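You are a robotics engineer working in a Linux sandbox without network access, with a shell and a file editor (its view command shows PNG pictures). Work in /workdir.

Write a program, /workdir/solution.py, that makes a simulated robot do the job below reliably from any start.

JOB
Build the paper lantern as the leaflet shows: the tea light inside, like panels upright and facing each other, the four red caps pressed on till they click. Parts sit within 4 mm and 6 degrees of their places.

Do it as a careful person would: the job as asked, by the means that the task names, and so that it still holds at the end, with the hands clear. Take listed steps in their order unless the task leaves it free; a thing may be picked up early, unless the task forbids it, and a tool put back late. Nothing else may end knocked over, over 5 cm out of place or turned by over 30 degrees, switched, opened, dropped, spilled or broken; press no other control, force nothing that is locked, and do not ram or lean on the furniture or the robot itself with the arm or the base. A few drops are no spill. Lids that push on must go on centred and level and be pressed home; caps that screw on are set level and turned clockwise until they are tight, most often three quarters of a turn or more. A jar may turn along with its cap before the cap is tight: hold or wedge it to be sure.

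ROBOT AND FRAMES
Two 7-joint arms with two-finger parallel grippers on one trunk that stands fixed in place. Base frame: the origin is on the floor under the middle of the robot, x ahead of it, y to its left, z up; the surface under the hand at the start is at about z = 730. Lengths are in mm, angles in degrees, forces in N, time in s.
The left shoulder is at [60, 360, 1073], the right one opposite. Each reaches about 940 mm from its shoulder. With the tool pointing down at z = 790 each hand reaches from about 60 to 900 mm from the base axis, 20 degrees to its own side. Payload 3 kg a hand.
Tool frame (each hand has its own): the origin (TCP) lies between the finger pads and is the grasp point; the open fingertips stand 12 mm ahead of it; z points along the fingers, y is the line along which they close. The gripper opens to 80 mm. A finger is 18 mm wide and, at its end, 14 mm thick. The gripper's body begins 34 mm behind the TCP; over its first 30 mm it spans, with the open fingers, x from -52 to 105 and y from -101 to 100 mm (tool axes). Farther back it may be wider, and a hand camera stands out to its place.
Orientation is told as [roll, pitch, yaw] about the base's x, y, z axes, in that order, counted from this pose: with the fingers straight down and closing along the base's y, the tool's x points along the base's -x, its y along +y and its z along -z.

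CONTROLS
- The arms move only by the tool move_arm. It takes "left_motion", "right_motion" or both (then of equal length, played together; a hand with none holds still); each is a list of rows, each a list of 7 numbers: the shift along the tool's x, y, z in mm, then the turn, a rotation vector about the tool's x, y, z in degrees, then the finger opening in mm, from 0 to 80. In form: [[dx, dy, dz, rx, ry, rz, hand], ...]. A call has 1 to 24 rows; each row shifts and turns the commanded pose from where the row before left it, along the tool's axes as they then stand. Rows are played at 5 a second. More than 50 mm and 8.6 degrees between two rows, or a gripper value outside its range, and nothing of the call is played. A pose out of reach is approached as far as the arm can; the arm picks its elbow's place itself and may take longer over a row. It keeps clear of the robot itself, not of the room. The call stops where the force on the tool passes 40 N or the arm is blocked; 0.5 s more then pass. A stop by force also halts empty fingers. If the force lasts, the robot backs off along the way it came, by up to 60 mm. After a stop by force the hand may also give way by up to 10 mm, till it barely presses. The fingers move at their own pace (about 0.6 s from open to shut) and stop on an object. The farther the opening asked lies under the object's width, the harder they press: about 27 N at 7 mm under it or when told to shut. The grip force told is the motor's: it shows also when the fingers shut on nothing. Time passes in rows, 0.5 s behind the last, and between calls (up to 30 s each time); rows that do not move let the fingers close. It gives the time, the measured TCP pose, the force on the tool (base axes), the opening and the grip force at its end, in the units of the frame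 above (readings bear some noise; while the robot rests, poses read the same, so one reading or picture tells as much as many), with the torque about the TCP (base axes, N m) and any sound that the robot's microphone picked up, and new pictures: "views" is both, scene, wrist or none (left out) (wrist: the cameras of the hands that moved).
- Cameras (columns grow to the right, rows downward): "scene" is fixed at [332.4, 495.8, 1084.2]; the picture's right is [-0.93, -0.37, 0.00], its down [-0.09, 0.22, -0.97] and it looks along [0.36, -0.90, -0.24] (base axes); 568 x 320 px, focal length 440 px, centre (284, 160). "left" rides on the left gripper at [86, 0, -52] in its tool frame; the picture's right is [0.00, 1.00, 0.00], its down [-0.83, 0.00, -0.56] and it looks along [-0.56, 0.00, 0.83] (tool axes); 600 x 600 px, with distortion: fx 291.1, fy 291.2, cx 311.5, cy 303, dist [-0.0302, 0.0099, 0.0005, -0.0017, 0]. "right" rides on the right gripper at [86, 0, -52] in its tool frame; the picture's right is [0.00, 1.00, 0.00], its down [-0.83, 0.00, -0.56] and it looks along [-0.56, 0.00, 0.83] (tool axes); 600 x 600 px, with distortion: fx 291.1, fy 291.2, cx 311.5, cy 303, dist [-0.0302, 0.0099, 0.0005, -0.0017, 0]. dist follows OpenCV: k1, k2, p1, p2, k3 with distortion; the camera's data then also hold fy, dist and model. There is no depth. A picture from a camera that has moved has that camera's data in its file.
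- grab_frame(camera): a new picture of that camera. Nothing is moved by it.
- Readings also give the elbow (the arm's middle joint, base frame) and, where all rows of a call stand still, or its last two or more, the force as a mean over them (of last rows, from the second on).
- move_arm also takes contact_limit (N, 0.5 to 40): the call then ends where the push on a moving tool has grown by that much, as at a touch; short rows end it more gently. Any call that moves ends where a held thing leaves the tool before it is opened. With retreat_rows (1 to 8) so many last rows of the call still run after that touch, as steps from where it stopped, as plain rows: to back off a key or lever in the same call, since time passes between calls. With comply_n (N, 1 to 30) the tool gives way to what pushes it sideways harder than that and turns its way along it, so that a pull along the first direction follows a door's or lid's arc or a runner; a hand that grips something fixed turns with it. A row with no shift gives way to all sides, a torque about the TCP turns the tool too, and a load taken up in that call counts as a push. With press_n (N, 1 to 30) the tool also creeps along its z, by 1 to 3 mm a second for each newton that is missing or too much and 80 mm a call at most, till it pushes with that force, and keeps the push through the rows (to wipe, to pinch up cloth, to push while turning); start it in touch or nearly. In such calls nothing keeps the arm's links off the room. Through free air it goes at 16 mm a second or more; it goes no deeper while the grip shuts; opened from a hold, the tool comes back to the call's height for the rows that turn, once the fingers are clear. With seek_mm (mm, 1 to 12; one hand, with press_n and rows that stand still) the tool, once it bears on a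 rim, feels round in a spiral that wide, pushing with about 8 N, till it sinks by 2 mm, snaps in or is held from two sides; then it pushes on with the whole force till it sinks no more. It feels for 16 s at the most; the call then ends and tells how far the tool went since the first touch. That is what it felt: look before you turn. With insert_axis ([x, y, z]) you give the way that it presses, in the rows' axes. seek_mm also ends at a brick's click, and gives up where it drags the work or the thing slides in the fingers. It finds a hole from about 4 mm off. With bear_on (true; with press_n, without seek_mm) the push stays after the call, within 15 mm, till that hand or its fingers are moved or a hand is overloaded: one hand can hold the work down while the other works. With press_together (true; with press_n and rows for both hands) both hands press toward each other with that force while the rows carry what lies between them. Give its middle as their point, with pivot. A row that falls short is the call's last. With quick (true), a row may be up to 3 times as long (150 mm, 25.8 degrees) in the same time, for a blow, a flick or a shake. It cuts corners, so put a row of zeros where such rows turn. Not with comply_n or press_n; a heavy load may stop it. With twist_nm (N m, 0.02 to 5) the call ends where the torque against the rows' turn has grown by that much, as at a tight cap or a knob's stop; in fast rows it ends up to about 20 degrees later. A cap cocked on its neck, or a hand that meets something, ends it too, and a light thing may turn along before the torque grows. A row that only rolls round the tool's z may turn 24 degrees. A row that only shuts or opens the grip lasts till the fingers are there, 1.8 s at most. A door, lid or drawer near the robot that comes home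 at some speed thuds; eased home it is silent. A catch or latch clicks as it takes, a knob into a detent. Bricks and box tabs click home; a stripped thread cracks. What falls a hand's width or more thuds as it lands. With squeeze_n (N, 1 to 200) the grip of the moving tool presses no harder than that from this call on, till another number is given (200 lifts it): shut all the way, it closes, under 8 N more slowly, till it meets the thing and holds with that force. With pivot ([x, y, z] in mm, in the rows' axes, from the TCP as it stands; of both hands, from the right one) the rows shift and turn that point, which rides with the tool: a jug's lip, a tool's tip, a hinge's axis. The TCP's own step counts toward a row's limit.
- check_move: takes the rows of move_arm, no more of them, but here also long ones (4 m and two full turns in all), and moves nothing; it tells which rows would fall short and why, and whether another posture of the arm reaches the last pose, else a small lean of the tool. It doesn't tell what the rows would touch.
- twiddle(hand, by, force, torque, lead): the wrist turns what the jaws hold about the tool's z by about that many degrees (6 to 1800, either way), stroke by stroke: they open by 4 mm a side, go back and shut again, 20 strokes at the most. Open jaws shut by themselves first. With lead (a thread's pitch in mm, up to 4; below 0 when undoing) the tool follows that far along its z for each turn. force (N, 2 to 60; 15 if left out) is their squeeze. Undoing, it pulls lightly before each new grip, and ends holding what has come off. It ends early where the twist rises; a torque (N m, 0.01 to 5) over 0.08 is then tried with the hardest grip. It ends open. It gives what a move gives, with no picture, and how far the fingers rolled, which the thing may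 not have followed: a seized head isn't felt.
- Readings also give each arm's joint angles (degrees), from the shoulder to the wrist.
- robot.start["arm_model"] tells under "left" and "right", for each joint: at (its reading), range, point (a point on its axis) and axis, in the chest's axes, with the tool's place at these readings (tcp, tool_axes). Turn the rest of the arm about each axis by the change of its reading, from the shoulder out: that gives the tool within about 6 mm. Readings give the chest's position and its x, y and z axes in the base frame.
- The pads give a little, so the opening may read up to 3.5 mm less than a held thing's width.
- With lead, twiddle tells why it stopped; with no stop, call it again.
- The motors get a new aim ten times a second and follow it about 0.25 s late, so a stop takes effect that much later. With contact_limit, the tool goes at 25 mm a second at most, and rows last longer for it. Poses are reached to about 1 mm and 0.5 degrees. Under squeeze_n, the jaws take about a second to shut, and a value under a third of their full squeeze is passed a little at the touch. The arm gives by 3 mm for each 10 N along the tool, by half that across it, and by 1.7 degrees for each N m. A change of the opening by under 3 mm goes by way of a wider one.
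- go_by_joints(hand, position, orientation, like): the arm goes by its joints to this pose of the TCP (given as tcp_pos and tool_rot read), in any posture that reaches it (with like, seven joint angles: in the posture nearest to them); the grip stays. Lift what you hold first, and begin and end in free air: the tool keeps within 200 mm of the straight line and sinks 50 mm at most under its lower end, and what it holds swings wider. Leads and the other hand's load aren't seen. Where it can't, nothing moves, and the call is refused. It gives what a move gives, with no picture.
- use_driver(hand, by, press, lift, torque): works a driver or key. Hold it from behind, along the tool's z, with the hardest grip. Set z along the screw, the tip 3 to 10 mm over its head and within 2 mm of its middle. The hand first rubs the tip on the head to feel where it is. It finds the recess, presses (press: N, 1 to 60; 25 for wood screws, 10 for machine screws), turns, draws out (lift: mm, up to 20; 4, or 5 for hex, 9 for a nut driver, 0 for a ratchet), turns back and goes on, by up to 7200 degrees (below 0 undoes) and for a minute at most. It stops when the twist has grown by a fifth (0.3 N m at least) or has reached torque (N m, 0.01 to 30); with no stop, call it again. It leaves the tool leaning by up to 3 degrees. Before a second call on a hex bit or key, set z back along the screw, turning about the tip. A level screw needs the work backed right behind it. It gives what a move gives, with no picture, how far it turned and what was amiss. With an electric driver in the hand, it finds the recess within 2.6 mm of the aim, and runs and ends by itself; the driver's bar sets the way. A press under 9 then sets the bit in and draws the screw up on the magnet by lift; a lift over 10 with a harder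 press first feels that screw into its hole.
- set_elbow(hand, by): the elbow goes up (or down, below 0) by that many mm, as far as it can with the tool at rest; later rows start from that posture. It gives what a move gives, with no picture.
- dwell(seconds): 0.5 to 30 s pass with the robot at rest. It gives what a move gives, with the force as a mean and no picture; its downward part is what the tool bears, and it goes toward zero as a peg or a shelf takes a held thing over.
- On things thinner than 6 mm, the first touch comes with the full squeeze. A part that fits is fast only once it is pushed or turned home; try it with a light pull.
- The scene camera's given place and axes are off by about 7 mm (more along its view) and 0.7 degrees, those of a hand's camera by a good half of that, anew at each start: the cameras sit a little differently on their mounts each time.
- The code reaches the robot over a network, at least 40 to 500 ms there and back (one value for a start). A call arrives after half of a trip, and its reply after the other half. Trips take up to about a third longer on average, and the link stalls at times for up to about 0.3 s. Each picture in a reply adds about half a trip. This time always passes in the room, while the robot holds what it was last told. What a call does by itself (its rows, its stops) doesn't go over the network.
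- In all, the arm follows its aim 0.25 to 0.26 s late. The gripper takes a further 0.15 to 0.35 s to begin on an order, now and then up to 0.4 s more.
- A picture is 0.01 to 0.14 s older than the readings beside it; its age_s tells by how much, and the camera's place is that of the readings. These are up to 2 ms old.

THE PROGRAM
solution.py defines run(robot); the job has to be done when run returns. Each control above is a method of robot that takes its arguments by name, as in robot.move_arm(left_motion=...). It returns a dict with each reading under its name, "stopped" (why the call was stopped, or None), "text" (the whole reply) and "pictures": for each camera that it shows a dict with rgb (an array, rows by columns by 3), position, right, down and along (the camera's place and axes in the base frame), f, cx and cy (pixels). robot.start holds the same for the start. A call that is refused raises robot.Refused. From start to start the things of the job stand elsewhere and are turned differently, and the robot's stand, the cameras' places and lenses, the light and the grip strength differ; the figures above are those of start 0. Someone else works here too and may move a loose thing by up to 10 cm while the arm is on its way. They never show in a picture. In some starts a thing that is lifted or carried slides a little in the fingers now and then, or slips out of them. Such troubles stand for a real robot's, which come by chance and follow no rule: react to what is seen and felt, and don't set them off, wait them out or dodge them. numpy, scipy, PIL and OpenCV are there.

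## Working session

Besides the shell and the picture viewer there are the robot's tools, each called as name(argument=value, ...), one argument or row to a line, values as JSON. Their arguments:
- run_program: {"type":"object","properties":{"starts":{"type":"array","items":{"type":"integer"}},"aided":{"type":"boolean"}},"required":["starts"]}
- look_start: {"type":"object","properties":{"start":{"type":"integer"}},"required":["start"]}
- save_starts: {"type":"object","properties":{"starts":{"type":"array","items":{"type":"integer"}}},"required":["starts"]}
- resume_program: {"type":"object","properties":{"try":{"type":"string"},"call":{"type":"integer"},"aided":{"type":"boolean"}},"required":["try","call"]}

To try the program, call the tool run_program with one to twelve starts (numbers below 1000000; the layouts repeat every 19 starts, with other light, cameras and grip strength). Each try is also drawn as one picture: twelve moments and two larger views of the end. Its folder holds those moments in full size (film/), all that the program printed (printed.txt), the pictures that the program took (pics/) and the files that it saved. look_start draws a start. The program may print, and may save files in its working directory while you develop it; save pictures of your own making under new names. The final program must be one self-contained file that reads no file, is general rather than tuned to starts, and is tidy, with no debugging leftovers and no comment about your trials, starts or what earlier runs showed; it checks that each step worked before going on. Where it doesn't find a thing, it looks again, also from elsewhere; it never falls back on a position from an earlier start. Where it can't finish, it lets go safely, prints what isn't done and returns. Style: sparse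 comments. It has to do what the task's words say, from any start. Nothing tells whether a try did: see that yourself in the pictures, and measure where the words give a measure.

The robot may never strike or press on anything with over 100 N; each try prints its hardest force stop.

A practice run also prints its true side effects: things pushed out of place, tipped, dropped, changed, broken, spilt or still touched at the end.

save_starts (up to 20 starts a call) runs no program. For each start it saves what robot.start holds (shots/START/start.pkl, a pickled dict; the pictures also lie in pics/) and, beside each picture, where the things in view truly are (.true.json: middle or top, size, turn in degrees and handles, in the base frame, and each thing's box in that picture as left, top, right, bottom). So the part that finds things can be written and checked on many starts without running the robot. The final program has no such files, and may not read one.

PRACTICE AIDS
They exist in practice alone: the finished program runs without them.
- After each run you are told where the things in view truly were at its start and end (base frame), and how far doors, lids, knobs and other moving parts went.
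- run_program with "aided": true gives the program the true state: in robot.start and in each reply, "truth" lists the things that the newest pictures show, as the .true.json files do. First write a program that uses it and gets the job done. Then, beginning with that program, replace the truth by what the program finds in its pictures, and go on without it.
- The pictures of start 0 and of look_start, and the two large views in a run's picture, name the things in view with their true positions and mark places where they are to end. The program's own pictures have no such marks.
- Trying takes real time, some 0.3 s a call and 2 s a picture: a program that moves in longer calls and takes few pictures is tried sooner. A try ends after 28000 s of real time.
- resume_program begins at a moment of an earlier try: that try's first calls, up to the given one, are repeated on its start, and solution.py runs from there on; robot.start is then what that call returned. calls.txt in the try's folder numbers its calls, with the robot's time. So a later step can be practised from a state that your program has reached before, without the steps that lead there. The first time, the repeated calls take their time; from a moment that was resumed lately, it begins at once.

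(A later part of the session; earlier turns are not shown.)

run_program(
  starts=[28,29,30,31,33,34,35,36,38,39,40,42],
)

```text
start 28: the program ran to its end; ended at 1433 s after 976 calls; force stops 0; side effects: none; picture: runs/029_start28/film.png
truly, at the start (base frame, mm): battery tea light middle [517.0, 128.0, 757.0], turned 31.0 degrees; lantern post middle [597.0, -35.0, 813.0], turned -90.0 degrees; lantern post middle [649.0, -35.0, 813.0], turned -90.0 degrees; lantern post middle [701.0, -35.0, 813.0], turned -90.0 degrees; lantern post middle [753.0, -35.0, 813.0], turned -90.0 degrees; red blossom paper panel middle [581.0, 85.0, 793.0], turned -90.0 degrees; red blossom paper panel middle [697.0, 85.0, 793.0], turned -90.0 degrees; blue wave paper panel middle [639.0, 85.0, 793.0], turned -90.0 degrees; blue wave paper panel middle [755.0, 85.0, 793.0], turned -90.0 degrees; lantern top frame middle [675.0, -440.0, 755.0], turned -90.0 degrees; red lantern cap middle [556.0, -22.0, 748.0], turned -106.0 degrees; red lantern cap middle [477.0, -105.0, 739.0], turned 0.0 degrees; red lantern cap middle [507.0, -145.0, 748.0], turned -143.0 degrees; red lantern cap middle [574.0, -230.0, 748.0], turned 14.0 degrees; lantern base middle [705.0, -180.0, 755.0], turned -90.0 degrees
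truly, at the end (base frame, mm): battery tea light middle [704.0, -180.0, 783.0], turned 44.0 degrees; lantern post middle [653.0, -128.0, 819.0], turned 0.0 degrees; lantern post middle [757.0, -128.0, 819.0], turned -90.0 degrees; lantern post middle [653.0, -232.0, 819.0], turned -90.0 degrees; lantern post middle [757.0, -232.0, 819.0], turned -90.0 degrees; red blossom paper panel middle [757.0, -180.0, 819.0], turned -90.0 degrees; red blossom paper panel middle [653.0, -180.0, 819.0], turned -90.0 degrees; blue wave paper panel middle [705.0, -232.0, 819.0], turned 0.0 degrees; blue wave paper panel middle [705.0, -128.0, 819.0], turned 0.0 degrees; lantern top frame middle [705.0, -180.0, 879.0], turned 0.0 degrees; red lantern cap middle [653.0, -232.0, 893.0], turned -82.0 degrees; red lantern cap middle [653.0, -128.0, 893.0], turned -5.0 degrees; red lantern cap middle [757.0, -232.0, 893.0], turned -151.0 degrees; red lantern cap middle [757.0, -128.0, 893.0], turned 7.0 degrees
DROP wave panel 12 20
the wave panel slipped out of the fingers
the wave panel is not where it was put
DROP cap 7 16
the cap slipped out of the fingers
The lantern is built.

start 29: the program ran to its end; ended at 1097 s after 739 calls; force stops 0; side effects: none; picture: runs/029_start29/film.png
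truly, at the start (base frame, mm): battery tea light middle [492.0, -13.0, 753.0], turned -41.0 degrees; lantern post middle [597.0, -35.0, 813.0], turned -90.0 degrees; lantern post middle [649.0, -35.0, 813.0], turned -90.0 degrees; lantern post middle [701.0, -35.0, 813.0], turned -90.0 degrees; lantern post middle [753.0, -35.0, 813.0], turned -90.0 degrees; red blossom paper panel middle [581.0, 85.0, 793.0], turned -90.0 degrees; red blossom paper panel middle [697.0, 85.0, 793.0], turned -90.0 degrees; blue wave paper panel middle [639.0, 85.0, 793.0], turned -90.0 degrees; blue wave paper panel middle [755.0, 85.0, 793.0], turned -90.0 degrees; lantern top frame middle [675.0, -440.0, 755.0], turned -90.0 degrees; red lantern cap middle [761.0, -291.0, 748.0], turned 157.0 degrees; red lantern cap middle [469.0, -125.0, 739.0], turned 47.0 degrees; red lantern cap middle [536.0, -163.0, 748.0], turned -40.0 degrees; red lantern cap middle [584.0, -357.0, 748.0], turned -60.0 degrees; lantern base middle [705.0, -180.0, 755.0], turned -90.0 degrees; lantern board middle [772.0, -180.0, 744.0], turned -90.0 degrees
truly, at the end (base frame, mm): lantern post middle [757.0, -128.0, 819.0], turned -90.0 degrees; lantern post middle [653.0, -231.0, 819.0], turned -90.0 degrees; lantern post middle [757.0, -231.0, 819.0], turned -90.0 degrees; lantern post middle [653.0, -127.0, 819.0], turned 180.0 degrees; red blossom paper panel middle [757.0, -180.0, 819.0], turned -90.0 degrees; red blossom paper panel middle [653.0, -179.0, 819.0], turned -90.0 degrees; blue wave paper panel middle [705.0, -232.0, 819.0], turned 180.0 degrees; blue wave paper panel middle [705.0, -128.0, 819.0], turned 0.0 degrees; lantern top frame middle [705.0, -179.0, 879.0], turned 0.0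 degrees; red lantern cap middle [653.0, -231.0, 893.0], turned 101.0 degrees; red lantern cap middle [653.0, -128.0, 893.0], turned 35.0 degrees; red lantern cap middle [757.0, -231.0, 893.0], turned -42.0 degrees; red lantern cap middle [757.0, -128.0, 893.0], turned -43.0 degrees
the tea light is not where it was
the tea light was not found
DROP post 6 9
the post slipped out of the fingers
DROP cap 1 20
the cap slipped out of the fingers
The lantern is built.

start 30: the program ran to its end; ended at 874 s after 592 calls; force stops 0; side effects: none; picture: runs/029_start30/film.png
truly, at the start (base frame, mm): battery tea light middle [560.0, -235.0, 757.0], turned 31.0 degrees; lantern post middle [597.0, -35.0, 813.0], turned -90.0 degrees; lantern post middle [649.0, -35.0, 813.0], turned -90.0 degrees; lantern post middle [701.0, -35.0, 813.0], turned -90.0 degrees; lantern post middle [753.0, -35.0, 813.0], turned -90.0 degrees; red blossom paper panel middle [581.0, 85.0, 793.0], turned -90.0 degrees; red blossom paper panel middle [697.0, 85.0, 793.0], turned -90.0 degrees; blue wave paper panel middle [639.0, 85.0, 793.0], turned -90.0 degrees; blue wave paper panel middle [755.0, 85.0, 793.0], turned -90.0 degrees; lantern top frame middle [675.0, -440.0, 755.0], turned -90.0 degrees; red lantern cap middle [596.0, -164.0, 748.0], turned -32.0 degrees; red lantern cap middle [584.0, -480.0, 748.0], turned 26.0 degrees; red lantern cap middle [538.0, -375.0, 748.0], turned -145.0 degrees; red lantern cap middle [768.0, -360.0, 748.0], turned -125.0 degrees; lantern base middle [705.0, -180.0, 755.0], turned -90.0 degrees; lantern board middle [772.0, -180.0, 744.0], turned -90.0 degrees
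truly, at the end (base frame, mm): battery tea light middle [705.0, -179.0, 783.0], turned 24.0 degrees; lantern post middle [653.0, -128.0, 819.0], turned -90.0 degrees; lantern post middle [757.0, -128.0, 819.0], turned -90.0 degrees; lantern post middle [653.0, -232.0, 819.0], turned -90.0 degrees; lantern post middle [757.0, -232.0, 819.0], turned -90.0 degrees; red blossom paper panel middle [757.0, -180.0, 819.0], turned -91.0 degrees; red blossom paper panel middle [653.0, -179.0, 819.0], turned -91.0 degrees; blue wave paper panel middle [704.0, -232.0, 819.0], turned 180.0 degrees; blue wave paper panel middle [705.0, -128.0, 819.0], turned 0.0 degrees; lantern top frame middle [705.0, -179.0, 879.0], turned 0.0 degrees; red lantern cap middle [757.0, -128.0, 893.0], turned -20.0 degrees; red lantern cap middle [756.0, -231.0, 893.0], turned 30.0 degrees; red lantern cap middle [654.0, -128.0, 893.0], turned -125.0 degrees; red lantern cap middle [653.0, -232.0, 893.0], turned -103.0 degrees
DROP post 1 10
the post slipped out of the fingers
DROP blossom panel 1 16
the blossom panel slipped out of the fingers
The lantern is built.

start 31: the program ran to its end; ended at 989 s after 487 calls; force stops 0; side effects: none; picture: runs/029_start31/film.png
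truly, at the start (base frame, mm): battery tea light middle [537.0, -39.0, 752.0], turned -2.0 degrees; lantern post middle [646.0, -85.0, 813.0], turned -90.0 degrees; lantern post middle [698.0, -85.0, 813.0], turned -90.0 degrees; lantern post middle [750.0, -85.0, 813.0], turned -90.0 degrees; lantern post middle [802.0, -85.0, 813.0], turned -90.0 degrees; red blossom paper panel middle [631.0, 35.0, 793.0], turned -90.0 degrees; red blossom paper panel middle [747.0, 35.0, 793.0], turned -90.0 degrees; blue wave paper panel middle [689.0, 35.0, 793.0], turned -90.0 degrees; blue wave paper panel middle [805.0, 35.0, 793.0], turned -90.0 degrees; lantern top frame middle [725.0, -490.0, 755.0], turned -90.0 degrees; red lantern cap middle [619.0, -419.0, 748.0], turned 175.0 degrees; red lantern cap middle [583.0, -392.0, 748.0], turned 33.0 degrees; red lantern cap middle [850.0, -353.0, 748.0], turned -46.0 degrees; red lantern cap middle [815.0, -530.0, 748.0], turned 102.0 degrees; lantern base middle [754.0, -230.0, 755.0], turned -90.0 degrees; lantern board middle [822.0, -230.0, 744.0], turned -90.0 degrees
truly, at the end (base frame, mm): battery tea light middle [754.0, -230.0, 783.0], turned -17.0 degrees; lantern post middle [807.0, -178.0, 819.0], turned 0.0 degrees; lantern post middle [703.0, -178.0, 819.0], turned 0.0 degrees; lantern post middle [702.0, -282.0, 819.0], turned -89.0 degrees; lantern post middle [807.0, -282.0, 819.0], turned -90.0 degrees; red blossom paper panel middle [886.0, 140.0, 739.0], turned 90.0 degrees; red blossom paper panel middle [703.0, -229.0, 819.0], turned -90.0 degrees; blue wave paper panel middle [690.0, 35.0, 793.0], turned -90.0 degrees; blue wave paper panel middle [807.0, 35.0, 793.0], turned -90.0 degrees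; lantern top frame middle [725.0, -490.0, 755.0], turned -90.0 degrees; red lantern cap middle [619.0, -419.0, 748.0], turned 175.0 degrees; red lantern cap middle [583.0, -392.0, 748.0], turned 33.0 degrees; red lantern cap middle [610.0, -310.0, 748.0], turned -53.0 degrees; red lantern cap middle [815.0, -530.0, 748.0], turned 102.0 degrees
the tea light is not where it was
DROP blossom panel 12 16
the blossom panel slipped out of the fingers
the blossom panel cannot be gripped where it is
the blossom panel cannot be gripped where it is
the blossom panel cannot be gripped where it is
the blossom panel cannot be gripped where it is
the blossom panel cannot be gripped where it is
the blossom panel cannot be gripped where it is
Giving up: the blossom panel cannot be gripped where it is
Not done: the blossom panels, the wave panels, the top frame, the caps

start 33: the program ran to its end; ended at 746 s after 340 calls; force stops 0; side effects: none; picture: runs/029_start33/film.png
truly, at the start (base frame, mm): battery tea light middle [411.0, -31.0, 748.0], turned -77.0 degrees; lantern post middle [597.0, -35.0, 813.0], turned -90.0 degrees; lantern post middle [649.0, -35.0, 813.0], turned -90.0 degrees; lantern post middle [701.0, -35.0, 813.0], turned -90.0 degrees; lantern post middle [753.0, -35.0, 813.0], turned -90.0 degrees; red blossom paper panel middle [581.0, 85.0, 793.0], turned -90.0 degrees; red blossom paper panel middle [697.0, 85.0, 793.0], turned -90.0 degrees; blue wave paper panel middle [639.0, 85.0, 793.0], turned -90.0 degrees; blue wave paper panel middle [755.0, 85.0, 793.0], turned -90.0 degrees; lantern top frame middle [675.0, -440.0, 755.0], turned -90.0 degrees; red lantern cap middle [715.0, -346.0, 748.0], turned 156.0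 degrees; red lantern cap middle [519.0, -126.0, 748.0], turned -81.0 degrees; red lantern cap middle [552.0, -96.0, 748.0], turned 172.0 degrees; red lantern cap middle [590.0, -118.0, 748.0], turned 17.0 degrees; lantern base middle [705.0, -180.0, 755.0], turned -90.0 degrees; lantern board middle [772.0, -180.0, 744.0], turned -90.0 degrees
truly, at the end (base frame, mm): battery tea light middle [704.0, -180.0, 783.0], turned -98.0 degrees; lantern post middle [757.0, -128.0, 819.0], turned -90.0 degrees; lantern post middle [652.0, -232.0, 819.0], turned -90.0 degrees; lantern post middle [756.0, -232.0, 819.0], turned -89.0 degrees; lantern post middle [711.0, -95.0, 749.0], turned 90.0 degrees; red blossom paper panel middle [581.0, 85.0, 793.0], turned -90.0 degrees; red blossom paper panel middle [697.0, 85.0, 793.0], turned -90.0 degrees; blue wave paper panel middle [639.0, 85.0, 793.0], turned -90.0 degrees; blue wave paper panel middle [755.0, 85.0, 793.0], turned -90.0 degrees; lantern top frame middle [675.0, -440.0, 755.0], turned -90.0 degrees; red lantern cap middle [715.0, -346.0, 748.0], turned 156.0 degrees; red lantern cap middle [519.0, -126.0, 748.0], turned -81.0 degrees; red lantern cap middle [552.0, -96.0, 748.0], turned 172.0 degrees; red lantern cap middle [590.0, -118.0, 748.0], turned 17.0 degrees
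the post slipped out of the fingers
the post cannot be gripped where it is
the post cannot be gripped where it is
the post cannot be gripped where it is
the post cannot be gripped where it is
the post cannot be gripped where it is
the post cannot be gripped where it is
Giving up: the post cannot be gripped where it is
Not done: the posts, the blossom panels, the wave panels, the top frame, the caps

start 34: the program ran to its end; ended at 1348 s after 798 calls; force stops 0; side effects: none; picture: runs/029_start34/film.png
truly, at the start (base frame, mm): battery tea light middle [687.0, -324.0, 757.0], turned 60.0 degrees; lantern post middle [597.0, -35.0, 813.0], turned -90.0 degrees; lantern post middle [649.0, -35.0, 813.0], turned -90.0 degrees; lantern post middle [701.0, -35.0, 813.0], turned -90.0 degrees; lantern post middle [753.0, -35.0, 813.0], turned -90.0 degrees; red blossom paper panel middle [581.0, 85.0, 793.0], turned -90.0 degrees; red blossom paper panel middle [697.0, 85.0, 793.0], turned -90.0 degrees; blue wave paper panel middle [639.0, 85.0, 793.0], turned -90.0 degrees; blue wave paper panel middle [755.0, 85.0, 793.0], turned -90.0 degrees; lantern top frame middle [675.0, -440.0, 755.0], turned -90.0 degrees; red lantern cap middle [596.0, -265.0, 748.0], turned -179.0 degrees; red lantern cap middle [788.0, -441.0, 748.0], turned 10.0 degrees; red lantern cap middle [815.0, -126.0, 748.0], turned 23.0 degrees; red lantern cap middle [582.0, -109.0, 748.0], turned -177.0 degrees; lantern base middle [705.0, -180.0, 755.0], turned -90.0 degrees
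truly, at the end (base frame, mm): lantern post middle [653.0, -128.0, 819.0], turned 0.0 degrees; lantern post middle [757.0, -128.0, 819.0], turned -90.0 degrees; lantern post middle [653.0, -232.0, 819.0], turned -89.0 degrees; lantern post middle [757.0, -232.0, 819.0], turned -90.0 degrees; red blossom paper panel middle [756.0, -179.0, 819.0], turned -90.0 degrees; red blossom paper panel middle [653.0, -179.0, 819.0], turned -90.0 degrees; blue wave paper panel middle [705.0, -231.0, 819.0], turned -180.0 degrees; blue wave paper panel middle [705.0, -128.0, 819.0], turned 0.0 degrees; lantern top frame middle [705.0, -180.0, 879.0], turned 0.0 degrees; red lantern cap middle [757.0, -232.0, 893.0], turned 131.0 degrees; red lantern cap middle [653.0, -232.0, 893.0], turned 37.0 degrees; red lantern cap middle [653.0, -128.0, 893.0], turned 41.0 degrees; red lantern cap middle [757.0, -128.0, 893.0], turned -151.0 degrees
DROP post 9 17
the post slipped out of the fingers
DROP blossom panel 12 16
the blossom panel slipped out of the fingers
the blossom panel is not where it was put
The lantern is built.

start 35: the program ran to its end; ended at 1097 s after 574 calls; force stops 0; side effects: none; picture: runs/029_start35/film.png
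truly, at the start (base frame, mm): battery tea light middle [520.0, -352.0, 757.0], turned -7.0 degrees; lantern post middle [597.0, -135.0, 813.0], turned -90.0 degrees; lantern post middle [649.0, -135.0, 813.0], turned -90.0 degrees; lantern post middle [701.0, -135.0, 813.0], turned -90.0 degrees; lantern post middle [753.0, -135.0, 813.0], turned -90.0 degrees; red blossom paper panel middle [581.0, -15.0, 793.0], turned -90.0 degrees; red blossom paper panel middle [697.0, -15.0, 793.0], turned -90.0 degrees; blue wave paper panel middle [639.0, -15.0, 793.0], turned -90.0 degrees; blue wave paper panel middle [755.0, -15.0, 793.0], turned -90.0 degrees; lantern top frame middle [675.0, -540.0, 755.0], turned -90.0 degrees; red lantern cap middle [577.0, -532.0, 748.0], turned -90.0 degrees; red lantern cap middle [518.0, -437.0, 748.0], turned 136.0 degrees; red lantern cap middle [673.0, -183.0, 748.0], turned 154.0 degrees; red lantern cap middle [751.0, -449.0, 748.0], turned -46.0 degrees; lantern base middle [705.0, -280.0, 755.0], turned -90.0 degrees
truly, at the end (base frame, mm): battery tea light middle [704.0, -280.0, 783.0], turned -17.0 degrees; lantern post middle [653.0, -228.0, 819.0], turned 0.0 degrees; lantern post middle [757.0, -332.0, 819.0], turned -90.0 degrees; lantern post middle [757.0, -227.0, 819.0], turned -90.0 degrees; lantern post middle [653.0, -332.0, 819.0], turned -90.0 degrees; red blossom paper panel middle [757.0, -280.0, 819.0], turned -90.0 degrees; red blossom paper panel middle [653.0, -280.0, 819.0], turned -90.0 degrees; blue wave paper panel middle [705.0, -227.0, 819.0], turned 180.0 degrees; blue wave paper panel middle [705.0, -331.0, 819.0], turned -180.0 degrees; lantern top frame middle [704.0, -279.0, 879.0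], turned 0.0 degrees; red lantern cap middle [653.0, -228.0, 893.0], turned -71.0 degrees; red lantern cap middle [757.0, -227.0, 893.0], turned 166.0 degrees; red lantern cap middle [653.0, -332.0, 893.0], turned -112.0 degrees; red lantern cap middle [757.0, -332.0, 893.0], turned -10.0 degrees
DROP tea light 9 11
the tea light slipped out of the fingers
DROP wave panel 6 20
the wave panel slipped out of the fingers
The lantern is built.

start 36: the program ran to its end; ended at 1606 s after 719 calls; force stops 0; side effects: none; picture: runs/029_start36/film.png
truly, at the start (base frame, mm): battery tea light middle [790.0, -379.0, 757.0], turned -106.0 degrees; lantern post middle [597.0, -35.0, 813.0], turned -90.0 degrees; lantern post middle [649.0, -35.0, 813.0], turned -90.0 degrees; lantern post middle [701.0, -35.0, 813.0], turned -90.0 degrees; lantern post middle [753.0, -35.0, 813.0], turned -90.0 degrees; red blossom paper panel middle [581.0, 85.0, 793.0], turned -90.0 degrees; red blossom paper panel middle [697.0, 85.0, 793.0], turned -90.0 degrees; blue wave paper panel middle [639.0, 85.0, 793.0], turned -90.0 degrees; blue wave paper panel middle [755.0, 85.0, 793.0], turned -90.0 degrees; lantern top frame middle [675.0, -440.0, 755.0], turned -90.0 degrees; red lantern cap middle [796.0, -68.0, 748.0], turned -33.0 degrees; red lantern cap middle [569.0, -87.0, 748.0], turned 48.0 degrees; red lantern cap middle [491.0, -153.0, 739.0], turned -92.0 degrees; red lantern cap middle [445.0, -222.0, 739.0], turned -134.0 degrees; lantern base middle [705.0, -180.0, 755.0], turned -90.0 degrees
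truly, at the end (base frame, mm): battery tea light middle [693.0, -188.0, 783.0], turned -83.0 degrees; lantern post middle [743.0, -135.0, 819.0], turned -87.0 degrees; lantern post middle [747.0, -238.0, 819.0], turned -88.0 degrees; lantern post middle [787.0, -193.0, 749.0], turned 16.0 degrees; lantern post middle [643.0, -243.0, 819.0], turned -88.0 degrees; red blossom paper panel middle [582.0, 85.0, 793.0], turned -90.0 degrees; red blossom paper panel middle [698.0, 85.0, 793.0], turned -90.0 degrees; blue wave paper panel middle [640.0, 85.0, 793.0], turned -90.0 degrees; blue wave paper panel middle [756.0, 85.0, 793.0], turned -90.0 degrees; lantern top frame middle [675.0, -440.0, 755.0], turned -90.0 degrees; red lantern cap middle [560.0, -219.0, 748.0], turned -23.0 degrees; red lantern cap middle [569.0, -87.0, 748.0], turned 48.0 degrees; red lantern cap middle [491.0, -153.0, 739.0], turned -92.0 degrees; red lantern cap middle [445.0, -222.0, 739.0], turned -134.0 degrees
DROP post 10 13
the post slipped out of the fingers
the post slipped out of the fingers
the base is not where it was
the base is not where it was
the base is not where it was
the base is not where it was
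the base is not where it was
the base is not where it was
the base is not where it was
the base is not where it was
the base is not where it was
the post cannot be gripped where it is
the post cannot be gripped where it is
the post cannot be gripped where it is
the post cannot be gripped where it is
the post cannot be gripped where it is
the post cannot be gripped where it is
Giving up: the post cannot be gripped where it is
Not done: the posts, the blossom panels, the wave panels, the top frame, the caps

start 38: the program ran to its end; ended at 1110 s after 748 calls; force stops 0; side effects: none; picture: runs/029_start38/film.png
truly, at the start (base frame, mm): battery tea light middle [579.0, -303.0, 757.0], turned 91.0 degrees; lantern post middle [646.0, -135.0, 813.0], turned -90.0 degrees; lantern post middle [698.0, -135.0, 813.0], turned -90.0 degrees; lantern post middle [750.0, -135.0, 813.0], turned -90.0 degrees; lantern post middle [802.0, -135.0, 813.0], turned -90.0 degrees; red blossom paper panel middle [631.0, -15.0, 793.0], turned -90.0 degrees; red blossom paper panel middle [747.0, -15.0, 793.0], turned -90.0 degrees; blue wave paper panel middle [689.0, -15.0, 793.0], turned -90.0 degrees; blue wave paper panel middle [805.0, -15.0, 793.0], turned -90.0 degrees; lantern top frame middle [725.0, -540.0, 755.0], turned -90.0 degrees; red lantern cap middle [717.0, -178.0, 748.0], turned -175.0 degrees; red lantern cap middle [817.0, -530.0, 748.0], turned 94.0 degrees; red lantern cap middle [758.0, -441.0, 748.0], turned 86.0 degrees; red lantern cap middle [620.0, -544.0, 748.0], turned -69.0 degrees
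truly, at the end (base frame, mm): battery tea light middle [754.0, -280.0, 783.0], turned 86.0 degrees; lantern post middle [702.0, -228.0, 819.0], turned -90.0 degrees; lantern post middle [806.0, -332.0, 819.0], turned -90.0 degrees; lantern post middle [807.0, -228.0, 819.0], turned -90.0 degrees; lantern post middle [702.0, -332.0, 819.0], turned -90.0 degrees; red blossom paper panel middle [806.0, -280.0, 819.0], turned -90.0 degrees; red blossom paper panel middle [702.0, -280.0, 819.0], turned -91.0 degrees; blue wave paper panel middle [754.0, -332.0, 819.0], turned -180.0 degrees; blue wave paper panel middle [754.0, -228.0, 819.0], turned 180.0 degrees; lantern top frame middle [755.0, -280.0, 879.0], turned 0.0 degrees; red lantern cap middle [807.0, -228.0, 893.0], turned -60.0 degrees; red lantern cap middle [806.0, -332.0, 893.0], turned 115.0 degrees; red lantern cap middle [702.0, -332.0, 893.0], turned 24.0 degrees; red lantern cap middle [702.0, -228.0, 893.0], turned -31.0 degrees
DROP tea light 3 11
the tea light slipped out of the fingers
the tea light was not found
the tea light was not found
DROP wave panel 1 20
the wave panel slipped out of the fingers
the top frame slipped out of the fingers
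The lantern is built.

start 39: the program ran to its end; ended at 895 s after 424 calls; force stops 0; side effects: none; picture: runs/029_start39/film.png
truly, at the start (base frame, mm): battery tea light middle [518.0, -354.0, 757.0], turned 106.0 degrees; lantern post middle [597.0, -35.0, 813.0], turned -90.0 degrees; lantern post middle [649.0, -35.0, 813.0], turned -90.0 degrees; lantern post middle [701.0, -35.0, 813.0], turned -90.0 degrees; lantern post middle [753.0, -35.0, 813.0], turned -90.0 degrees; red blossom paper panel middle [581.0, 85.0, 793.0], turned -90.0 degrees; red blossom paper panel middle [697.0, 85.0, 793.0], turned -90.0 degrees; blue wave paper panel middle [639.0, 85.0, 793.0], turned -90.0 degrees; blue wave paper panel middle [755.0, 85.0, 793.0], turned -90.0 degrees; lantern top frame middle [675.0, -440.0, 755.0], turned -90.0 degrees; red lantern cap middle [577.0, -223.0, 748.0], turned 44.0 degrees; red lantern cap middle [443.0, -156.0, 739.0], turned 17.0 degrees; red lantern cap middle [597.0, -168.0, 748.0], turned -22.0 degrees; red lantern cap middle [594.0, -349.0, 748.0], turned 144.0 degrees; lantern base middle [705.0, -180.0, 755.0], turned -90.0 degrees; lantern board middle [772.0, -180.0, 744.0], turned -90.0 degrees
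truly, at the end (base frame, mm): battery tea light middle [704.0, -180.0, 783.0], turned 127.0 degrees; lantern post middle [653.0, -128.0, 819.0], turned 0.0 degrees; lantern post middle [757.0, -127.0, 819.0], turned -90.0 degrees; lantern post middle [653.0, -232.0, 819.0], turned -90.0 degrees; lantern post middle [757.0, -231.0, 819.0], turned -90.0 degrees; red blossom paper panel middle [653.0, -180.0, 819.0], turned -91.0 degrees; red blossom paper panel middle [700.0, 76.0, 760.0], turned -90.0 degrees; blue wave paper panel middle [639.0, 85.0, 793.0], turned -90.0 degrees; blue wave paper panel middle [757.0, 85.0, 793.0], turned -90.0 degrees; lantern top frame middle [675.0, -440.0, 755.0], turned -90.0 degrees; red lantern cap middle [577.0, -223.0, 748.0], turned 44.0 degrees; red lantern cap middle [443.0, -156.0, 739.0], turned 17.0 degrees; red lantern cap middle [597.0, -168.0, 748.0], turned -22.0 degrees; red lantern cap middle [594.0, -349.0, 748.0], turned 144.0 degrees
DROP post 11 17
the post slipped out of the fingers
DROP blossom panel 7 15
the blossom panel slipped out of the fingers
the blossom panel cannot be gripped where it is
the blossom panel cannot be gripped where it is
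the blossom panel cannot be gripped where it is
the blossom panel cannot be gripped where it is
the blossom panel cannot be gripped where it is
the blossom panel cannot be gripped where it is
Giving up: the blossom panel cannot be gripped where it is
Not done: the blossom panels, the wave panels, the top frame, the caps

start 40: the program ran to its end; ended at 959 s after 578 calls; force stops 0; side effects: none; picture: runs/029_start40/film.png
truly, at the start (base frame, mm): battery tea light middle [516.0, -330.0, 757.0], turned -146.0 degrees; lantern post middle [597.0, -35.0, 813.0], turned -90.0 degrees; lantern post middle [649.0, -35.0, 813.0], turned -90.0 degrees; lantern post middle [701.0, -35.0, 813.0], turned -90.0 degrees; lantern post middle [753.0, -35.0, 813.0], turned -90.0 degrees; red blossom paper panel middle [581.0, 85.0, 793.0], turned -90.0 degrees; red blossom paper panel middle [697.0, 85.0, 793.0], turned -90.0 degrees; blue wave paper panel middle [639.0, 85.0, 793.0], turned -90.0 degrees; blue wave paper panel middle [755.0, 85.0, 793.0], turned -90.0 degrees; lantern top frame middle [675.0, -440.0, 755.0], turned -90.0 degrees; red lantern cap middle [555.0, -125.0, 748.0], turned -119.0 degrees; red lantern cap middle [746.0, -82.0, 748.0], turned -113.0 degrees; red lantern cap middle [607.0, -76.0, 748.0], turned -144.0 degrees; red lantern cap middle [631.0, -319.0, 748.0], turned 74.0 degrees; lantern base middle [705.0, -180.0, 755.0], turned -90.0 degrees
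truly, at the end (base frame, mm): lantern post middle [653.0, -127.0, 819.0], turned 0.0 degrees; lantern post middle [757.0, -127.0, 819.0], turned -90.0 degrees; lantern post middle [757.0, -231.0, 819.0], turned -90.0 degrees; lantern post middle [653.0, -231.0, 819.0], turned -90.0 degrees; red blossom paper panel middle [757.0, -179.0, 819.0], turned -90.0 degrees; red blossom paper panel middle [653.0, -179.0, 819.0], turned -90.0 degrees; blue wave paper panel middle [704.0, -231.0, 819.0], turned -180.0 degrees; blue wave paper panel middle [705.0, -127.0, 819.0], turned 0.0 degrees; lantern top frame middle [705.0, -180.0, 879.0], turned 0.0 degrees; red lantern cap middle [757.0, -231.0, 893.0], turned -122.0 degrees; red lantern cap middle [653.0, -127.0, 893.0], turned 168.0 degrees; red lantern cap middle [653.0, -231.0, 893.0], turned 144.0 degrees; red lantern cap middle [757.0, -127.0, 893.0], turned 59.0 degrees
DROP blossom panel 14 15
the blossom panel slipped out of the fingers
DROP top frame 5 20
the top frame slipped out of the fingers
The lantern is built.

start 42: the program ran to its end; ended at 1020 s after 649 calls; force stops 0; side effects: none; picture: runs/029_start42/film.png
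truly, at the start (base frame, mm): battery tea light middle [571.0, -456.0, 757.0], turned -20.0 degrees; lantern post middle [597.0, -135.0, 813.0], turned -90.0 degrees; lantern post middle [649.0, -135.0, 813.0], turned -90.0 degrees; lantern post middle [701.0, -135.0, 813.0], turned -90.0 degrees; lantern post middle [753.0, -135.0, 813.0], turned -90.0 degrees; red blossom paper panel middle [581.0, -15.0, 793.0], turned -90.0 degrees; red blossom paper panel middle [697.0, -15.0, 793.0], turned -90.0 degrees; blue wave paper panel middle [639.0, -15.0, 793.0], turned -90.0 degrees; blue wave paper panel middle [755.0, -15.0, 793.0], turned -90.0 degrees; lantern top frame middle [675.0, -540.0, 755.0], turned -90.0 degrees; red lantern cap middle [668.0, -447.0, 748.0], turned 67.0 degrees; red lantern cap middle [476.0, -340.0, 739.0], turned 25.0 degrees; red lantern cap middle [810.0, -133.0, 748.0], turned -63.0 degrees; red lantern cap middle [771.0, -92.0, 748.0], turned 95.0 degrees; lantern base middle [705.0, -280.0, 755.0], turned -90.0 degrees
truly, at the end (base frame, mm): battery tea light middle [704.0, -280.0, 783.0], turned -8.0 degrees; lantern post middle [757.0, -228.0, 819.0], turned -90.0 degrees; lantern post middle [653.0, -332.0, 819.0], turned -90.0 degrees; lantern post middle [653.0, -227.0, 819.0], turned -180.0 degrees; lantern post middle [757.0, -332.0, 819.0], turned -90.0 degrees; red blossom paper panel middle [757.0, -280.0, 819.0], turned -90.0 degrees; red blossom paper panel middle [652.0, -279.0, 819.0], turned -90.0 degrees; blue wave paper panel middle [705.0, -227.0, 819.0], turned -180.0 degrees; blue wave paper panel middle [705.0, -332.0, 819.0], turned 180.0 degrees; lantern top frame middle [705.0, -279.0, 879.0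], turned 0.0 degrees; red lantern cap middle [668.0, -447.0, 748.0], turned 67.0 degrees; red lantern cap middle [476.0, -340.0, 739.0], turned 25.0 degrees; red lantern cap middle [757.0, -332.0, 893.0], turned -74.0 degrees; red lantern cap middle [771.0, -92.0, 748.0], turned 95.0 degrees
DROP post 7 14
the post slipped out of the fingers
DROP top frame 5 20
the top frame slipped out of the fingers
the fingers met something beside the cap
no way leads to the cap
no way leads to the cap
no way leads to the cap
no way leads to the cap
no way leads to the cap
no way leads to the cap
Giving up: no way leads to the cap
Not done: the caps
```

```bash
cd /workdir && wc -l src/*.py && ls runs | tail -14 && cat src/a_geom.py src/b_models.py
```

```text
  205 src/a_geom.py
  146 src/b_models.py
  318 src/c_vision.py
  223 src/d_arm.py
  140 src/e_plan.py
  328 src/f_job.py
  250 src/g_hand.py
  214 src/h_fallen.py
  165 src/i_build.py
  146 src/z_dev.py
 2135 total
028_start37
028_start41
029_start28
029_start29
029_start30
029_start31
029_start33
029_start34
029_start35
029_start36
029_start38
029_start39
029_start40
029_start42
"""Builds the paper lantern: tea light, posts, blossom panels, wave panels, top frame, caps.

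Poses are 4x4 matrices in the robot's base frame, in mm and degrees. Each part is found
by fitting an edge model of it to the hand cameras' pictures, before and after each move.
"""
import collections
import copy
import functools
import itertools
import math

import cv2
import numpy as np
from scipy.ndimage import gaussian_filter1d
from scipy.optimize import least_squares
from scipy.spatial.distance import cdist
from scipy.spatial.transform import Rotation

UP = np.array([0.0, 0.0, 1.0])
CORNERS = ((1, -1), (1, 1), (-1, -1), (-1, 1))

PITCH = 52.0
BASE_HALF, BASE_HEIGHT = 72.0, 26.0
POST_BODY, TENON, PIN = 110.0, 20.0, 17.0
PANEL_HALF, PANEL_HEIGHT = 47.0, 109.0
FRAME_HALF, FRAME_INNER, FRAME_THICK = 66.0, 40.0, 8.0
BOARD_THICK = 9.0


class Trouble(Exception):
    """A step did not work out."""


# ---------------------------------------------------------------- geometry

def at(x=0.0, y=0.0, z=0.0):
    T = np.eye(4)
    T[:3, 3] = x, y, z
    return T


def spin(vector):
    T = np.eye(4)
    T[:3, :3] = cv2.Rodrigues(np.radians(np.asarray(vector, float)))[0]
    return T


def rx(a):
    return spin((a, 0, 0))


def ry(a):
    return spin((0, a, 0))


def rz(a):
    return spin((0, 0, a))


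def inv(T):
    out = np.eye(4)
    out[:3, :3] = T[:3, :3].T
    out[:3, 3] = -T[:3, :3].T @ T[:3, 3]
    return out


def carry(T, points):
    return np.asarray(points, float) @ T[:3, :3].T + T[:3, 3]


def step(x):
    return at(*x[:3]) @ spin(x[3:6])


def steps_of(x):
    T = np.tile(np.eye(4), (len(x), 1, 1))
    T[:, :3, :3], T[:, :3, 3] = Rotation.from_rotvec(x[:, 3:], degrees=True).as_matrix(), x[:, :3]
    return T


def turn_of(T):
    return Rotation.from_matrix(T[:3, :3]).as_rotvec(degrees=True)


def norm(v):
    return float(np.linalg.norm(v))


def unit(v):
    v = np.asarray(v, float)
    return v / (np.linalg.norm(v, axis=-1, keepdims=True) + 1e-30)


def wrap(a, period=360.0):
    return (a + period / 2) % period - period / 2


def heading(v):
    return math.degrees(math.atan2(v[1], v[0]))


def lean(T):
    return math.degrees(math.acos(np.clip(T[2, 2], -1, 1)))


def span(limit, pace):
    n = int(round(limit / pace))
    return np.arange(-n, n + 1) * float(pace)


def down(yaw=0.0, tilt=0.0):
    """Fingers down. The camera rides toward yaw + 180; a positive tilt raises it."""
    return rz(yaw) @ ry(180 + tilt)


def box(x, y, z, T=None):
    lo, hi = np.array([x, y, z], float).T
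    middle = at(*(lo + hi) / 2)
    return (middle if T is None else T @ middle), np.abs(hi - lo) / 2


def moved(T, boxes):
    return [(T @ B, half) for B, half in boxes]


def distances(points, boxes):
    """Each point's distance to the nearest box, below zero inside one."""
    least = np.full(len(points), 1e3)
    for B, half in boxes:
        q = np.abs((points - B[:3, 3]) @ B[:3, :3]) - half
        least = np.minimum(least, np.linalg.norm(np.maximum(q, 0), axis=1) + np.minimum(q.max(1), 0))
    return least


def clearance(these, those, enough=30.0):
    """The least gap between two lists of boxes, up to `enough`, by their separating axes."""
    if not these or not those:
        return enough
    (A, a), (B, b) = (map(np.array, zip(*boxes)) for boxes in (these, those))
    reach_a, reach_b = (np.einsum("nij,nj->ni", np.abs(T[:, :3, :3]), half) for T, half in ((A, a), (B, b)))
    i, j = np.nonzero((np.abs(A[:, None, :3, 3] - B[:, :3, 3]) - reach_a[:, None] - reach_b).max(2) < enough)
    if not len(i):
        return enough
    Ra, Rb = A[i, :3, :3], B[j, :3, :3]
    u, v = Ra.transpose(0, 2, 1), Rb.transpose(0, 2, 1)
    axes = np.concatenate([u, v, unit(np.cross(u[:, :, None], v[:, None]).reshape(-1, 9, 3) + 1e-9)], 1)
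    gaps = (np.abs(axes @ (A[i, :3, 3] - B[j, :3, 3])[..., None])
            - np.abs(axes @ Ra) @ a[i, :, None] - np.abs(axes @ Rb) @ b[j, :, None])
    return min(enough, float(gaps.max(1).min()))


def depths(eye, rays, boxes, grow=0.0):
    """How far each unit ray from the eye goes before it meets a box."""
    out = np.full(len(rays), 1e4)
    for B, half in boxes:
        o = ((eye - B[:3, 3]) @ B[:3, :3])[:, None]
        d = B[:3, :3].T @ rays.T + 1e-12
        a, b = (-half[:, None] - grow - o) / d, (half[:, None] + grow - o) / d
        near, far = np.minimum(a, b).max(0), np.maximum(a, b).min(0)
        out = np.where((near < far) & (far > 0), np.minimum(out, near), out)
    return out


def hidden(eye, points, boxes, grow=0.0, short=0.0):
    """Which points lie behind or in a box as seen from the eye, ignoring the last `short` mm."""
    return depths(eye, unit(points - eye), boxes, grow) < np.linalg.norm(points - eye, axis=1) - short


def patches(boxes, pace):
    """The outside of the boxes in small pieces: their middles, and their normals scaled by their areas."""
    middles, areas = [], []
    for (i, (B, half)), axis, side in itertools.product(enumerate(boxes), range(3), (-1, 1)):
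        counts = np.ceil(2 * half / pace)
        ticks = [(np.arange(n) + 0.5) / n * 2 - 1 for n in counts]
        ticks[axis] = [side]
        points = carry(B, np.array(list(itertools.product(*ticks))) * half)
        outside = distances(points + 0.05 * side * B[:3, axis], boxes) > 0
        points = points[outside & (distances(points, boxes[:i]) > 0.01)]
        middles.append(points)
        areas.append(np.tile(side * B[:3, axis] * np.prod(np.delete(2 * half / counts, axis)), (len(points), 1)))
    return np.vstack(middles), np.vstack(areas)


def corners(boxes):
    return np.vstack([carry(B, np.array(list(itertools.product((-1, 1), repeat=3))) * half) for B, half in boxes])


@functools.lru_cache(64)
def finger_boxes(gap):
    out = []
    for s in (-1, 1):
        g = gap / 2
        out += [box((-9, 9), (s * g, s * (g + 14)), (-5, 12)),
                box((-10, 10), (s * (g + 8), s * (g + 20)), (-14, -5)),
                box((-11, 11), (s * (g + 11), s * (g + 26)), (-34, -14))]
    return out


PALM = [box((-21, 21), (-101, 101), (-60, -34)), box((-28, 28), (-101, 101), (-125, -60)),
        box((-52, -28), (-17, 17), (-85, -45))]
HAND = PALM + [box((-13, 13), (-18, 18), (-25, 0), at(86, 0, -52) @ ry(-34)),
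               box((28, 80), (-7, 7), (-96, -64)),
               box((-44, 44), (-44, 44), (-260, -125)),
               box((-28, 28), (-90, 90), (-150, -125))]
PADDED_HAND = [(B, half + 2) for B, half in HAND]


# ---------------------------------------------------------------- the parts

class Shape:
    """Points on a part's edges, each with its direction and the two faces that meet there."""

    def __init__(self, solids, middle, colour, coloured=None):
        self.solids, self.middle, self.colour = solids, np.array(middle, float), colour
        self.corners = corners(solids)
        self.size = np.linalg.norm(self.corners - self.middle, axis=1).max()
        self.skin, self.areas = patches(coloured or solids, 3 + self.size / 9)
        self.screens = []
        self.rows = []

    def edge(self, a, b, n1, n2, pace=4.0, drawn=False):
        """A drawn edge shows whenever a face of it does, any other only as an outline."""
        a, b = np.array(a, float), np.array(b, float)
        count = max(1, int(round(norm(b - a) / pace)))
        for s in (np.arange(count) + 0.5) / count:
            self.rows.append([*(a + s * (b - a)), *unit(b - a), *unit(n1), *unit(n2), drawn])

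    def square(self, a, b, n1, n2, pace=4.0, drawn=False, turns=(0, 90, 180, 270), centre=(0, 0, 0)):
        for angle in turns:
            R = rz(angle)[:3, :3]
            self.edge(R @ a + centre, R @ b + centre, R @ n1, R @ n2, pace, drawn)

    def lathe(self, profile, pace, drawn=(), facets=32, foot=True):
        """A round body from (radius, height) pairs, bottom to top. Without a foot it grows out of something."""
        def point(i, angle):
            return (profile[i][0] * math.cos(angle), profile[i][0] * math.sin(angle), profile[i][1])

        def normal(i, angle):
            if i < 0 or i >= len(profile) - 1:
                return UP if i >= 0 else -UP
            dr, dz = np.subtract(profile[i + 1], profile[i])
            return (dz * math.cos(angle), dz * math.sin(angle), -dr)

        half = math.pi / facets
        for a, i in itertools.product(np.arange(facets) * 2 * half, range(len(profile))):
            if i or foot:
                self.edge(point(i, a - half), point(i, a + half), normal(i - 1, a), normal(i, a), pace, i in drawn)
            if i < len(profile) - 1:
                self.edge(point(i, a), point(i + 1, a), normal(i, a - half), normal(i, a + half), pace)

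    def done(self):
        rows = np.array(self.rows)
        self.points, self.along, self.n1, self.n2 = (rows[:, i:i + 3] for i in (0, 3, 6, 9))
        self.drawn = rows[:, 12] > 0
        return self


def make_base():
    w = BASE_HALF
    s = Shape([box((-w, w), (-w, w), (-BASE_HEIGHT, 0)), box((-24, 24), (-24, 24), (0, 7))], (0, 0, -3), "brown")
    s.square((w, 3 - w, 0), (w, w - 3, 0), (1, 0, 0), UP, 7.0)
    for sx, sy in CORNERS:
        s.square((6.15, -4.5, 0), (6.15, 4.5, 0), UP, UP, 2.0, True, centre=(sx * PITCH, sy * PITCH, 0))
    return s.done()


def make_post():
    top = POST_BODY
    wood = [box((-10, 10), (-10, 10), (0, top)), box((-5.6, 5.6), (-5.6, 5.6), (-TENON, 0))]
    s = Shape(wood + [box((-3, 3), (-3, 3), (top, top + PIN))], (0, 0, 55), "brown", wood)
    s.screens = wood[:1]
    X = (1, 0, 0)
    s.square((10, 10, 2), (10, 10, top - 2), X, (0, 1, 0), 7.0)
    s.square((5.6, 5.6, 4 - TENON), (5.6, 5.6, -2), X, (0, 1, 0), 3.0)
    for side in (-1, 1):
        s.square((10, 2.6 * side, 3), (10, 2.6 * side, top - 8), X, X, 12.0, True)
        s.square((10, 5.4 * side, top), (10, 9.4 * side, top), X, UP, 1.0, True)
        s.square((10, 3.4 * side, 0), (10, 9.2 * side, 0), X, -UP, 0.8)
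    s.lathe([(3, top + 3), (3, top + PIN - 4), (1, top + PIN)], 1.2, facets=16, foot=False)
    return s.done()


def make_panel():
    w, h, pane, rail = PANEL_HALF, PANEL_HEIGHT, PANEL_HALF - 8, 7.2
    s = Shape([box((-w, w), (-2, 2), (0, h))], (0, 0, h / 2), "paper",
              [box((-pane, pane), (-0.3, 0.3), (rail, h - rail))])
    s.screens = [box((-w, w), (-0.3, 0.3), (0, h))]
    X, Y = np.eye(3)[:2]
    for side in (-1, 1):
        both = dict(turns=(0, 180))
        end, sill = (h, h - rail) if side > 0 else (0, rail)
        s.screens += [box((side * pane, side * w), (-2, 2), (0, h)), box((-w, w), (-2, 2), (end, sill))]
        s.square((w, 2 * side, 2), (w, 2 * side, h - 2), X, side * Y, 5.0, **both)
        s.square((2 - w, 2, end), (w - 2, 2, end), Y, side * UP, 5.0, **both)
        s.square((w, -1.2, end), (w, 1.2, end), X, side * UP, 0.4, **both)
        for y, drawn in ((2, False), (0.3, True)):
            s.square((pane, y * side, 10), (pane, y * side, h - 10), -X, side * Y, 9.0, drawn, **both)
            s.square((3 - pane, y, sill), (pane - 3, y, sill), Y, -side * UP, 9.0, drawn, **both)
    return s.done()


def make_frame():
    w, i, h = FRAME_HALF, FRAME_INNER, FRAME_THICK
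    bars = [box((i, w), (-w, w), (0, h), rz(a)) for a in (0, 90, 180, 270)]
    s = Shape(bars, (0, 0, h / 2), "brown")
    s.screens = bars
    for z, face in ((0, -UP), (h, UP)):
        s.square((w, 3 - w, z), (w, w - 3, z), (1, 0, 0), face, 7.0)
        s.square((i, 3 - i, z), (i, i - 3, z), (-1, 0, 0), face, 7.0)
    for sx, sy in CORNERS:
        s.square((3.8, -0.5, h), (3.8, 0.5, h), UP, UP, 1.0, True, range(0, 360, 30), (sx * PITCH, sy * PITCH, 0))
    return s.done()


def round_solid(radius, height):
    return [box((-0.924 * radius, 0.924 * radius), (-0.383 * radius, 0.383 * radius), (0, height), rz(a))
            for a in (0, 45, 90, 135)]


def make_light():
    s = Shape(round_solid(19, 19.5) + [box((-4, 4), (-4, 4), (19, 36))], (0, 0, 10), "white", round_solid(19, 19.5))
    s.screens = round_solid(18.4, 19) + [box((-2, 2), (-2, 2), (19, 30))]
    s.lathe([(19.1, 0), (19.1, 18), (17.8, 19.5)], 2.0)
    s.lathe([(4.3, 22), (4.35, 25), (3.3, 29), (1.8, 33), (0.5, 35.6)], 2.5, facets=12, foot=False)
    return s.done()


def make_cap():
    s = Shape(round_solid(9, 18), (0, 0, 9), "red")
    s.lathe([(8.8, 0), (8.8, 11.5), (8.2, 14.5), (6.9, 16.6), (2.7, 18.4)], 1.5)
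    return s.done()


SHAPES = dict(base=make_base(), post=make_post(), panel=make_panel(), frame=make_frame(),
              light=make_light(), cap=make_cap())

# The board with its racks and leaflet, in the base's frame: origin on top of the base, leaflet toward +x.
TABLE_TOP = -BASE_HEIGHT - BOARD_THICK
BOARD = box((-200, 335), (-355, 355), (TABLE_TOP, -BASE_HEIGHT))
BOARD_EDGES = ((at(-200, 0, TABLE_TOP), -280, 281), (at(0, 355, TABLE_TOP) @ rz(-90), -140, 121))
TABLE = box((-900, 900), (-1200, 1200), (-200, TABLE_TOP))
POST_SLOTS = [at(-108 + 52 * k, 145, -6) for k in range(4)]
PANEL_SLOTS = [at(-125 + 58 * k, 265, -BASE_HEIGHT) @ rz(90) for k in range(4)]
FRAME_SLOT = at(-30, -260, -14)
RACKS = dict(post=(POST_SLOTS, TENON), panel=(PANEL_SLOTS, 12), frame=([FRAME_SLOT], 0))
LEAFLET = box((0, 60), (-212, 212), (-8, 310), at(138, 0, -21) @ ry(30))
BACKDROP = box((280, 300), (-1200, 1200), (-200, 900))
STANDS = [box((-130, 70), (128, 162), (-BASE_HEIGHT, -6)),
          *(box((-55, 55), (-8, 8), (0, 12), slot) for slot in PANEL_SLOTS),
          *(box((-76, 76), (24 * s, 32 * s), (-12, 0), FRAME_SLOT) for s in (-1, 1))]
FIXTURES = [BOARD, TABLE, LEAFLET, *STANDS]
```

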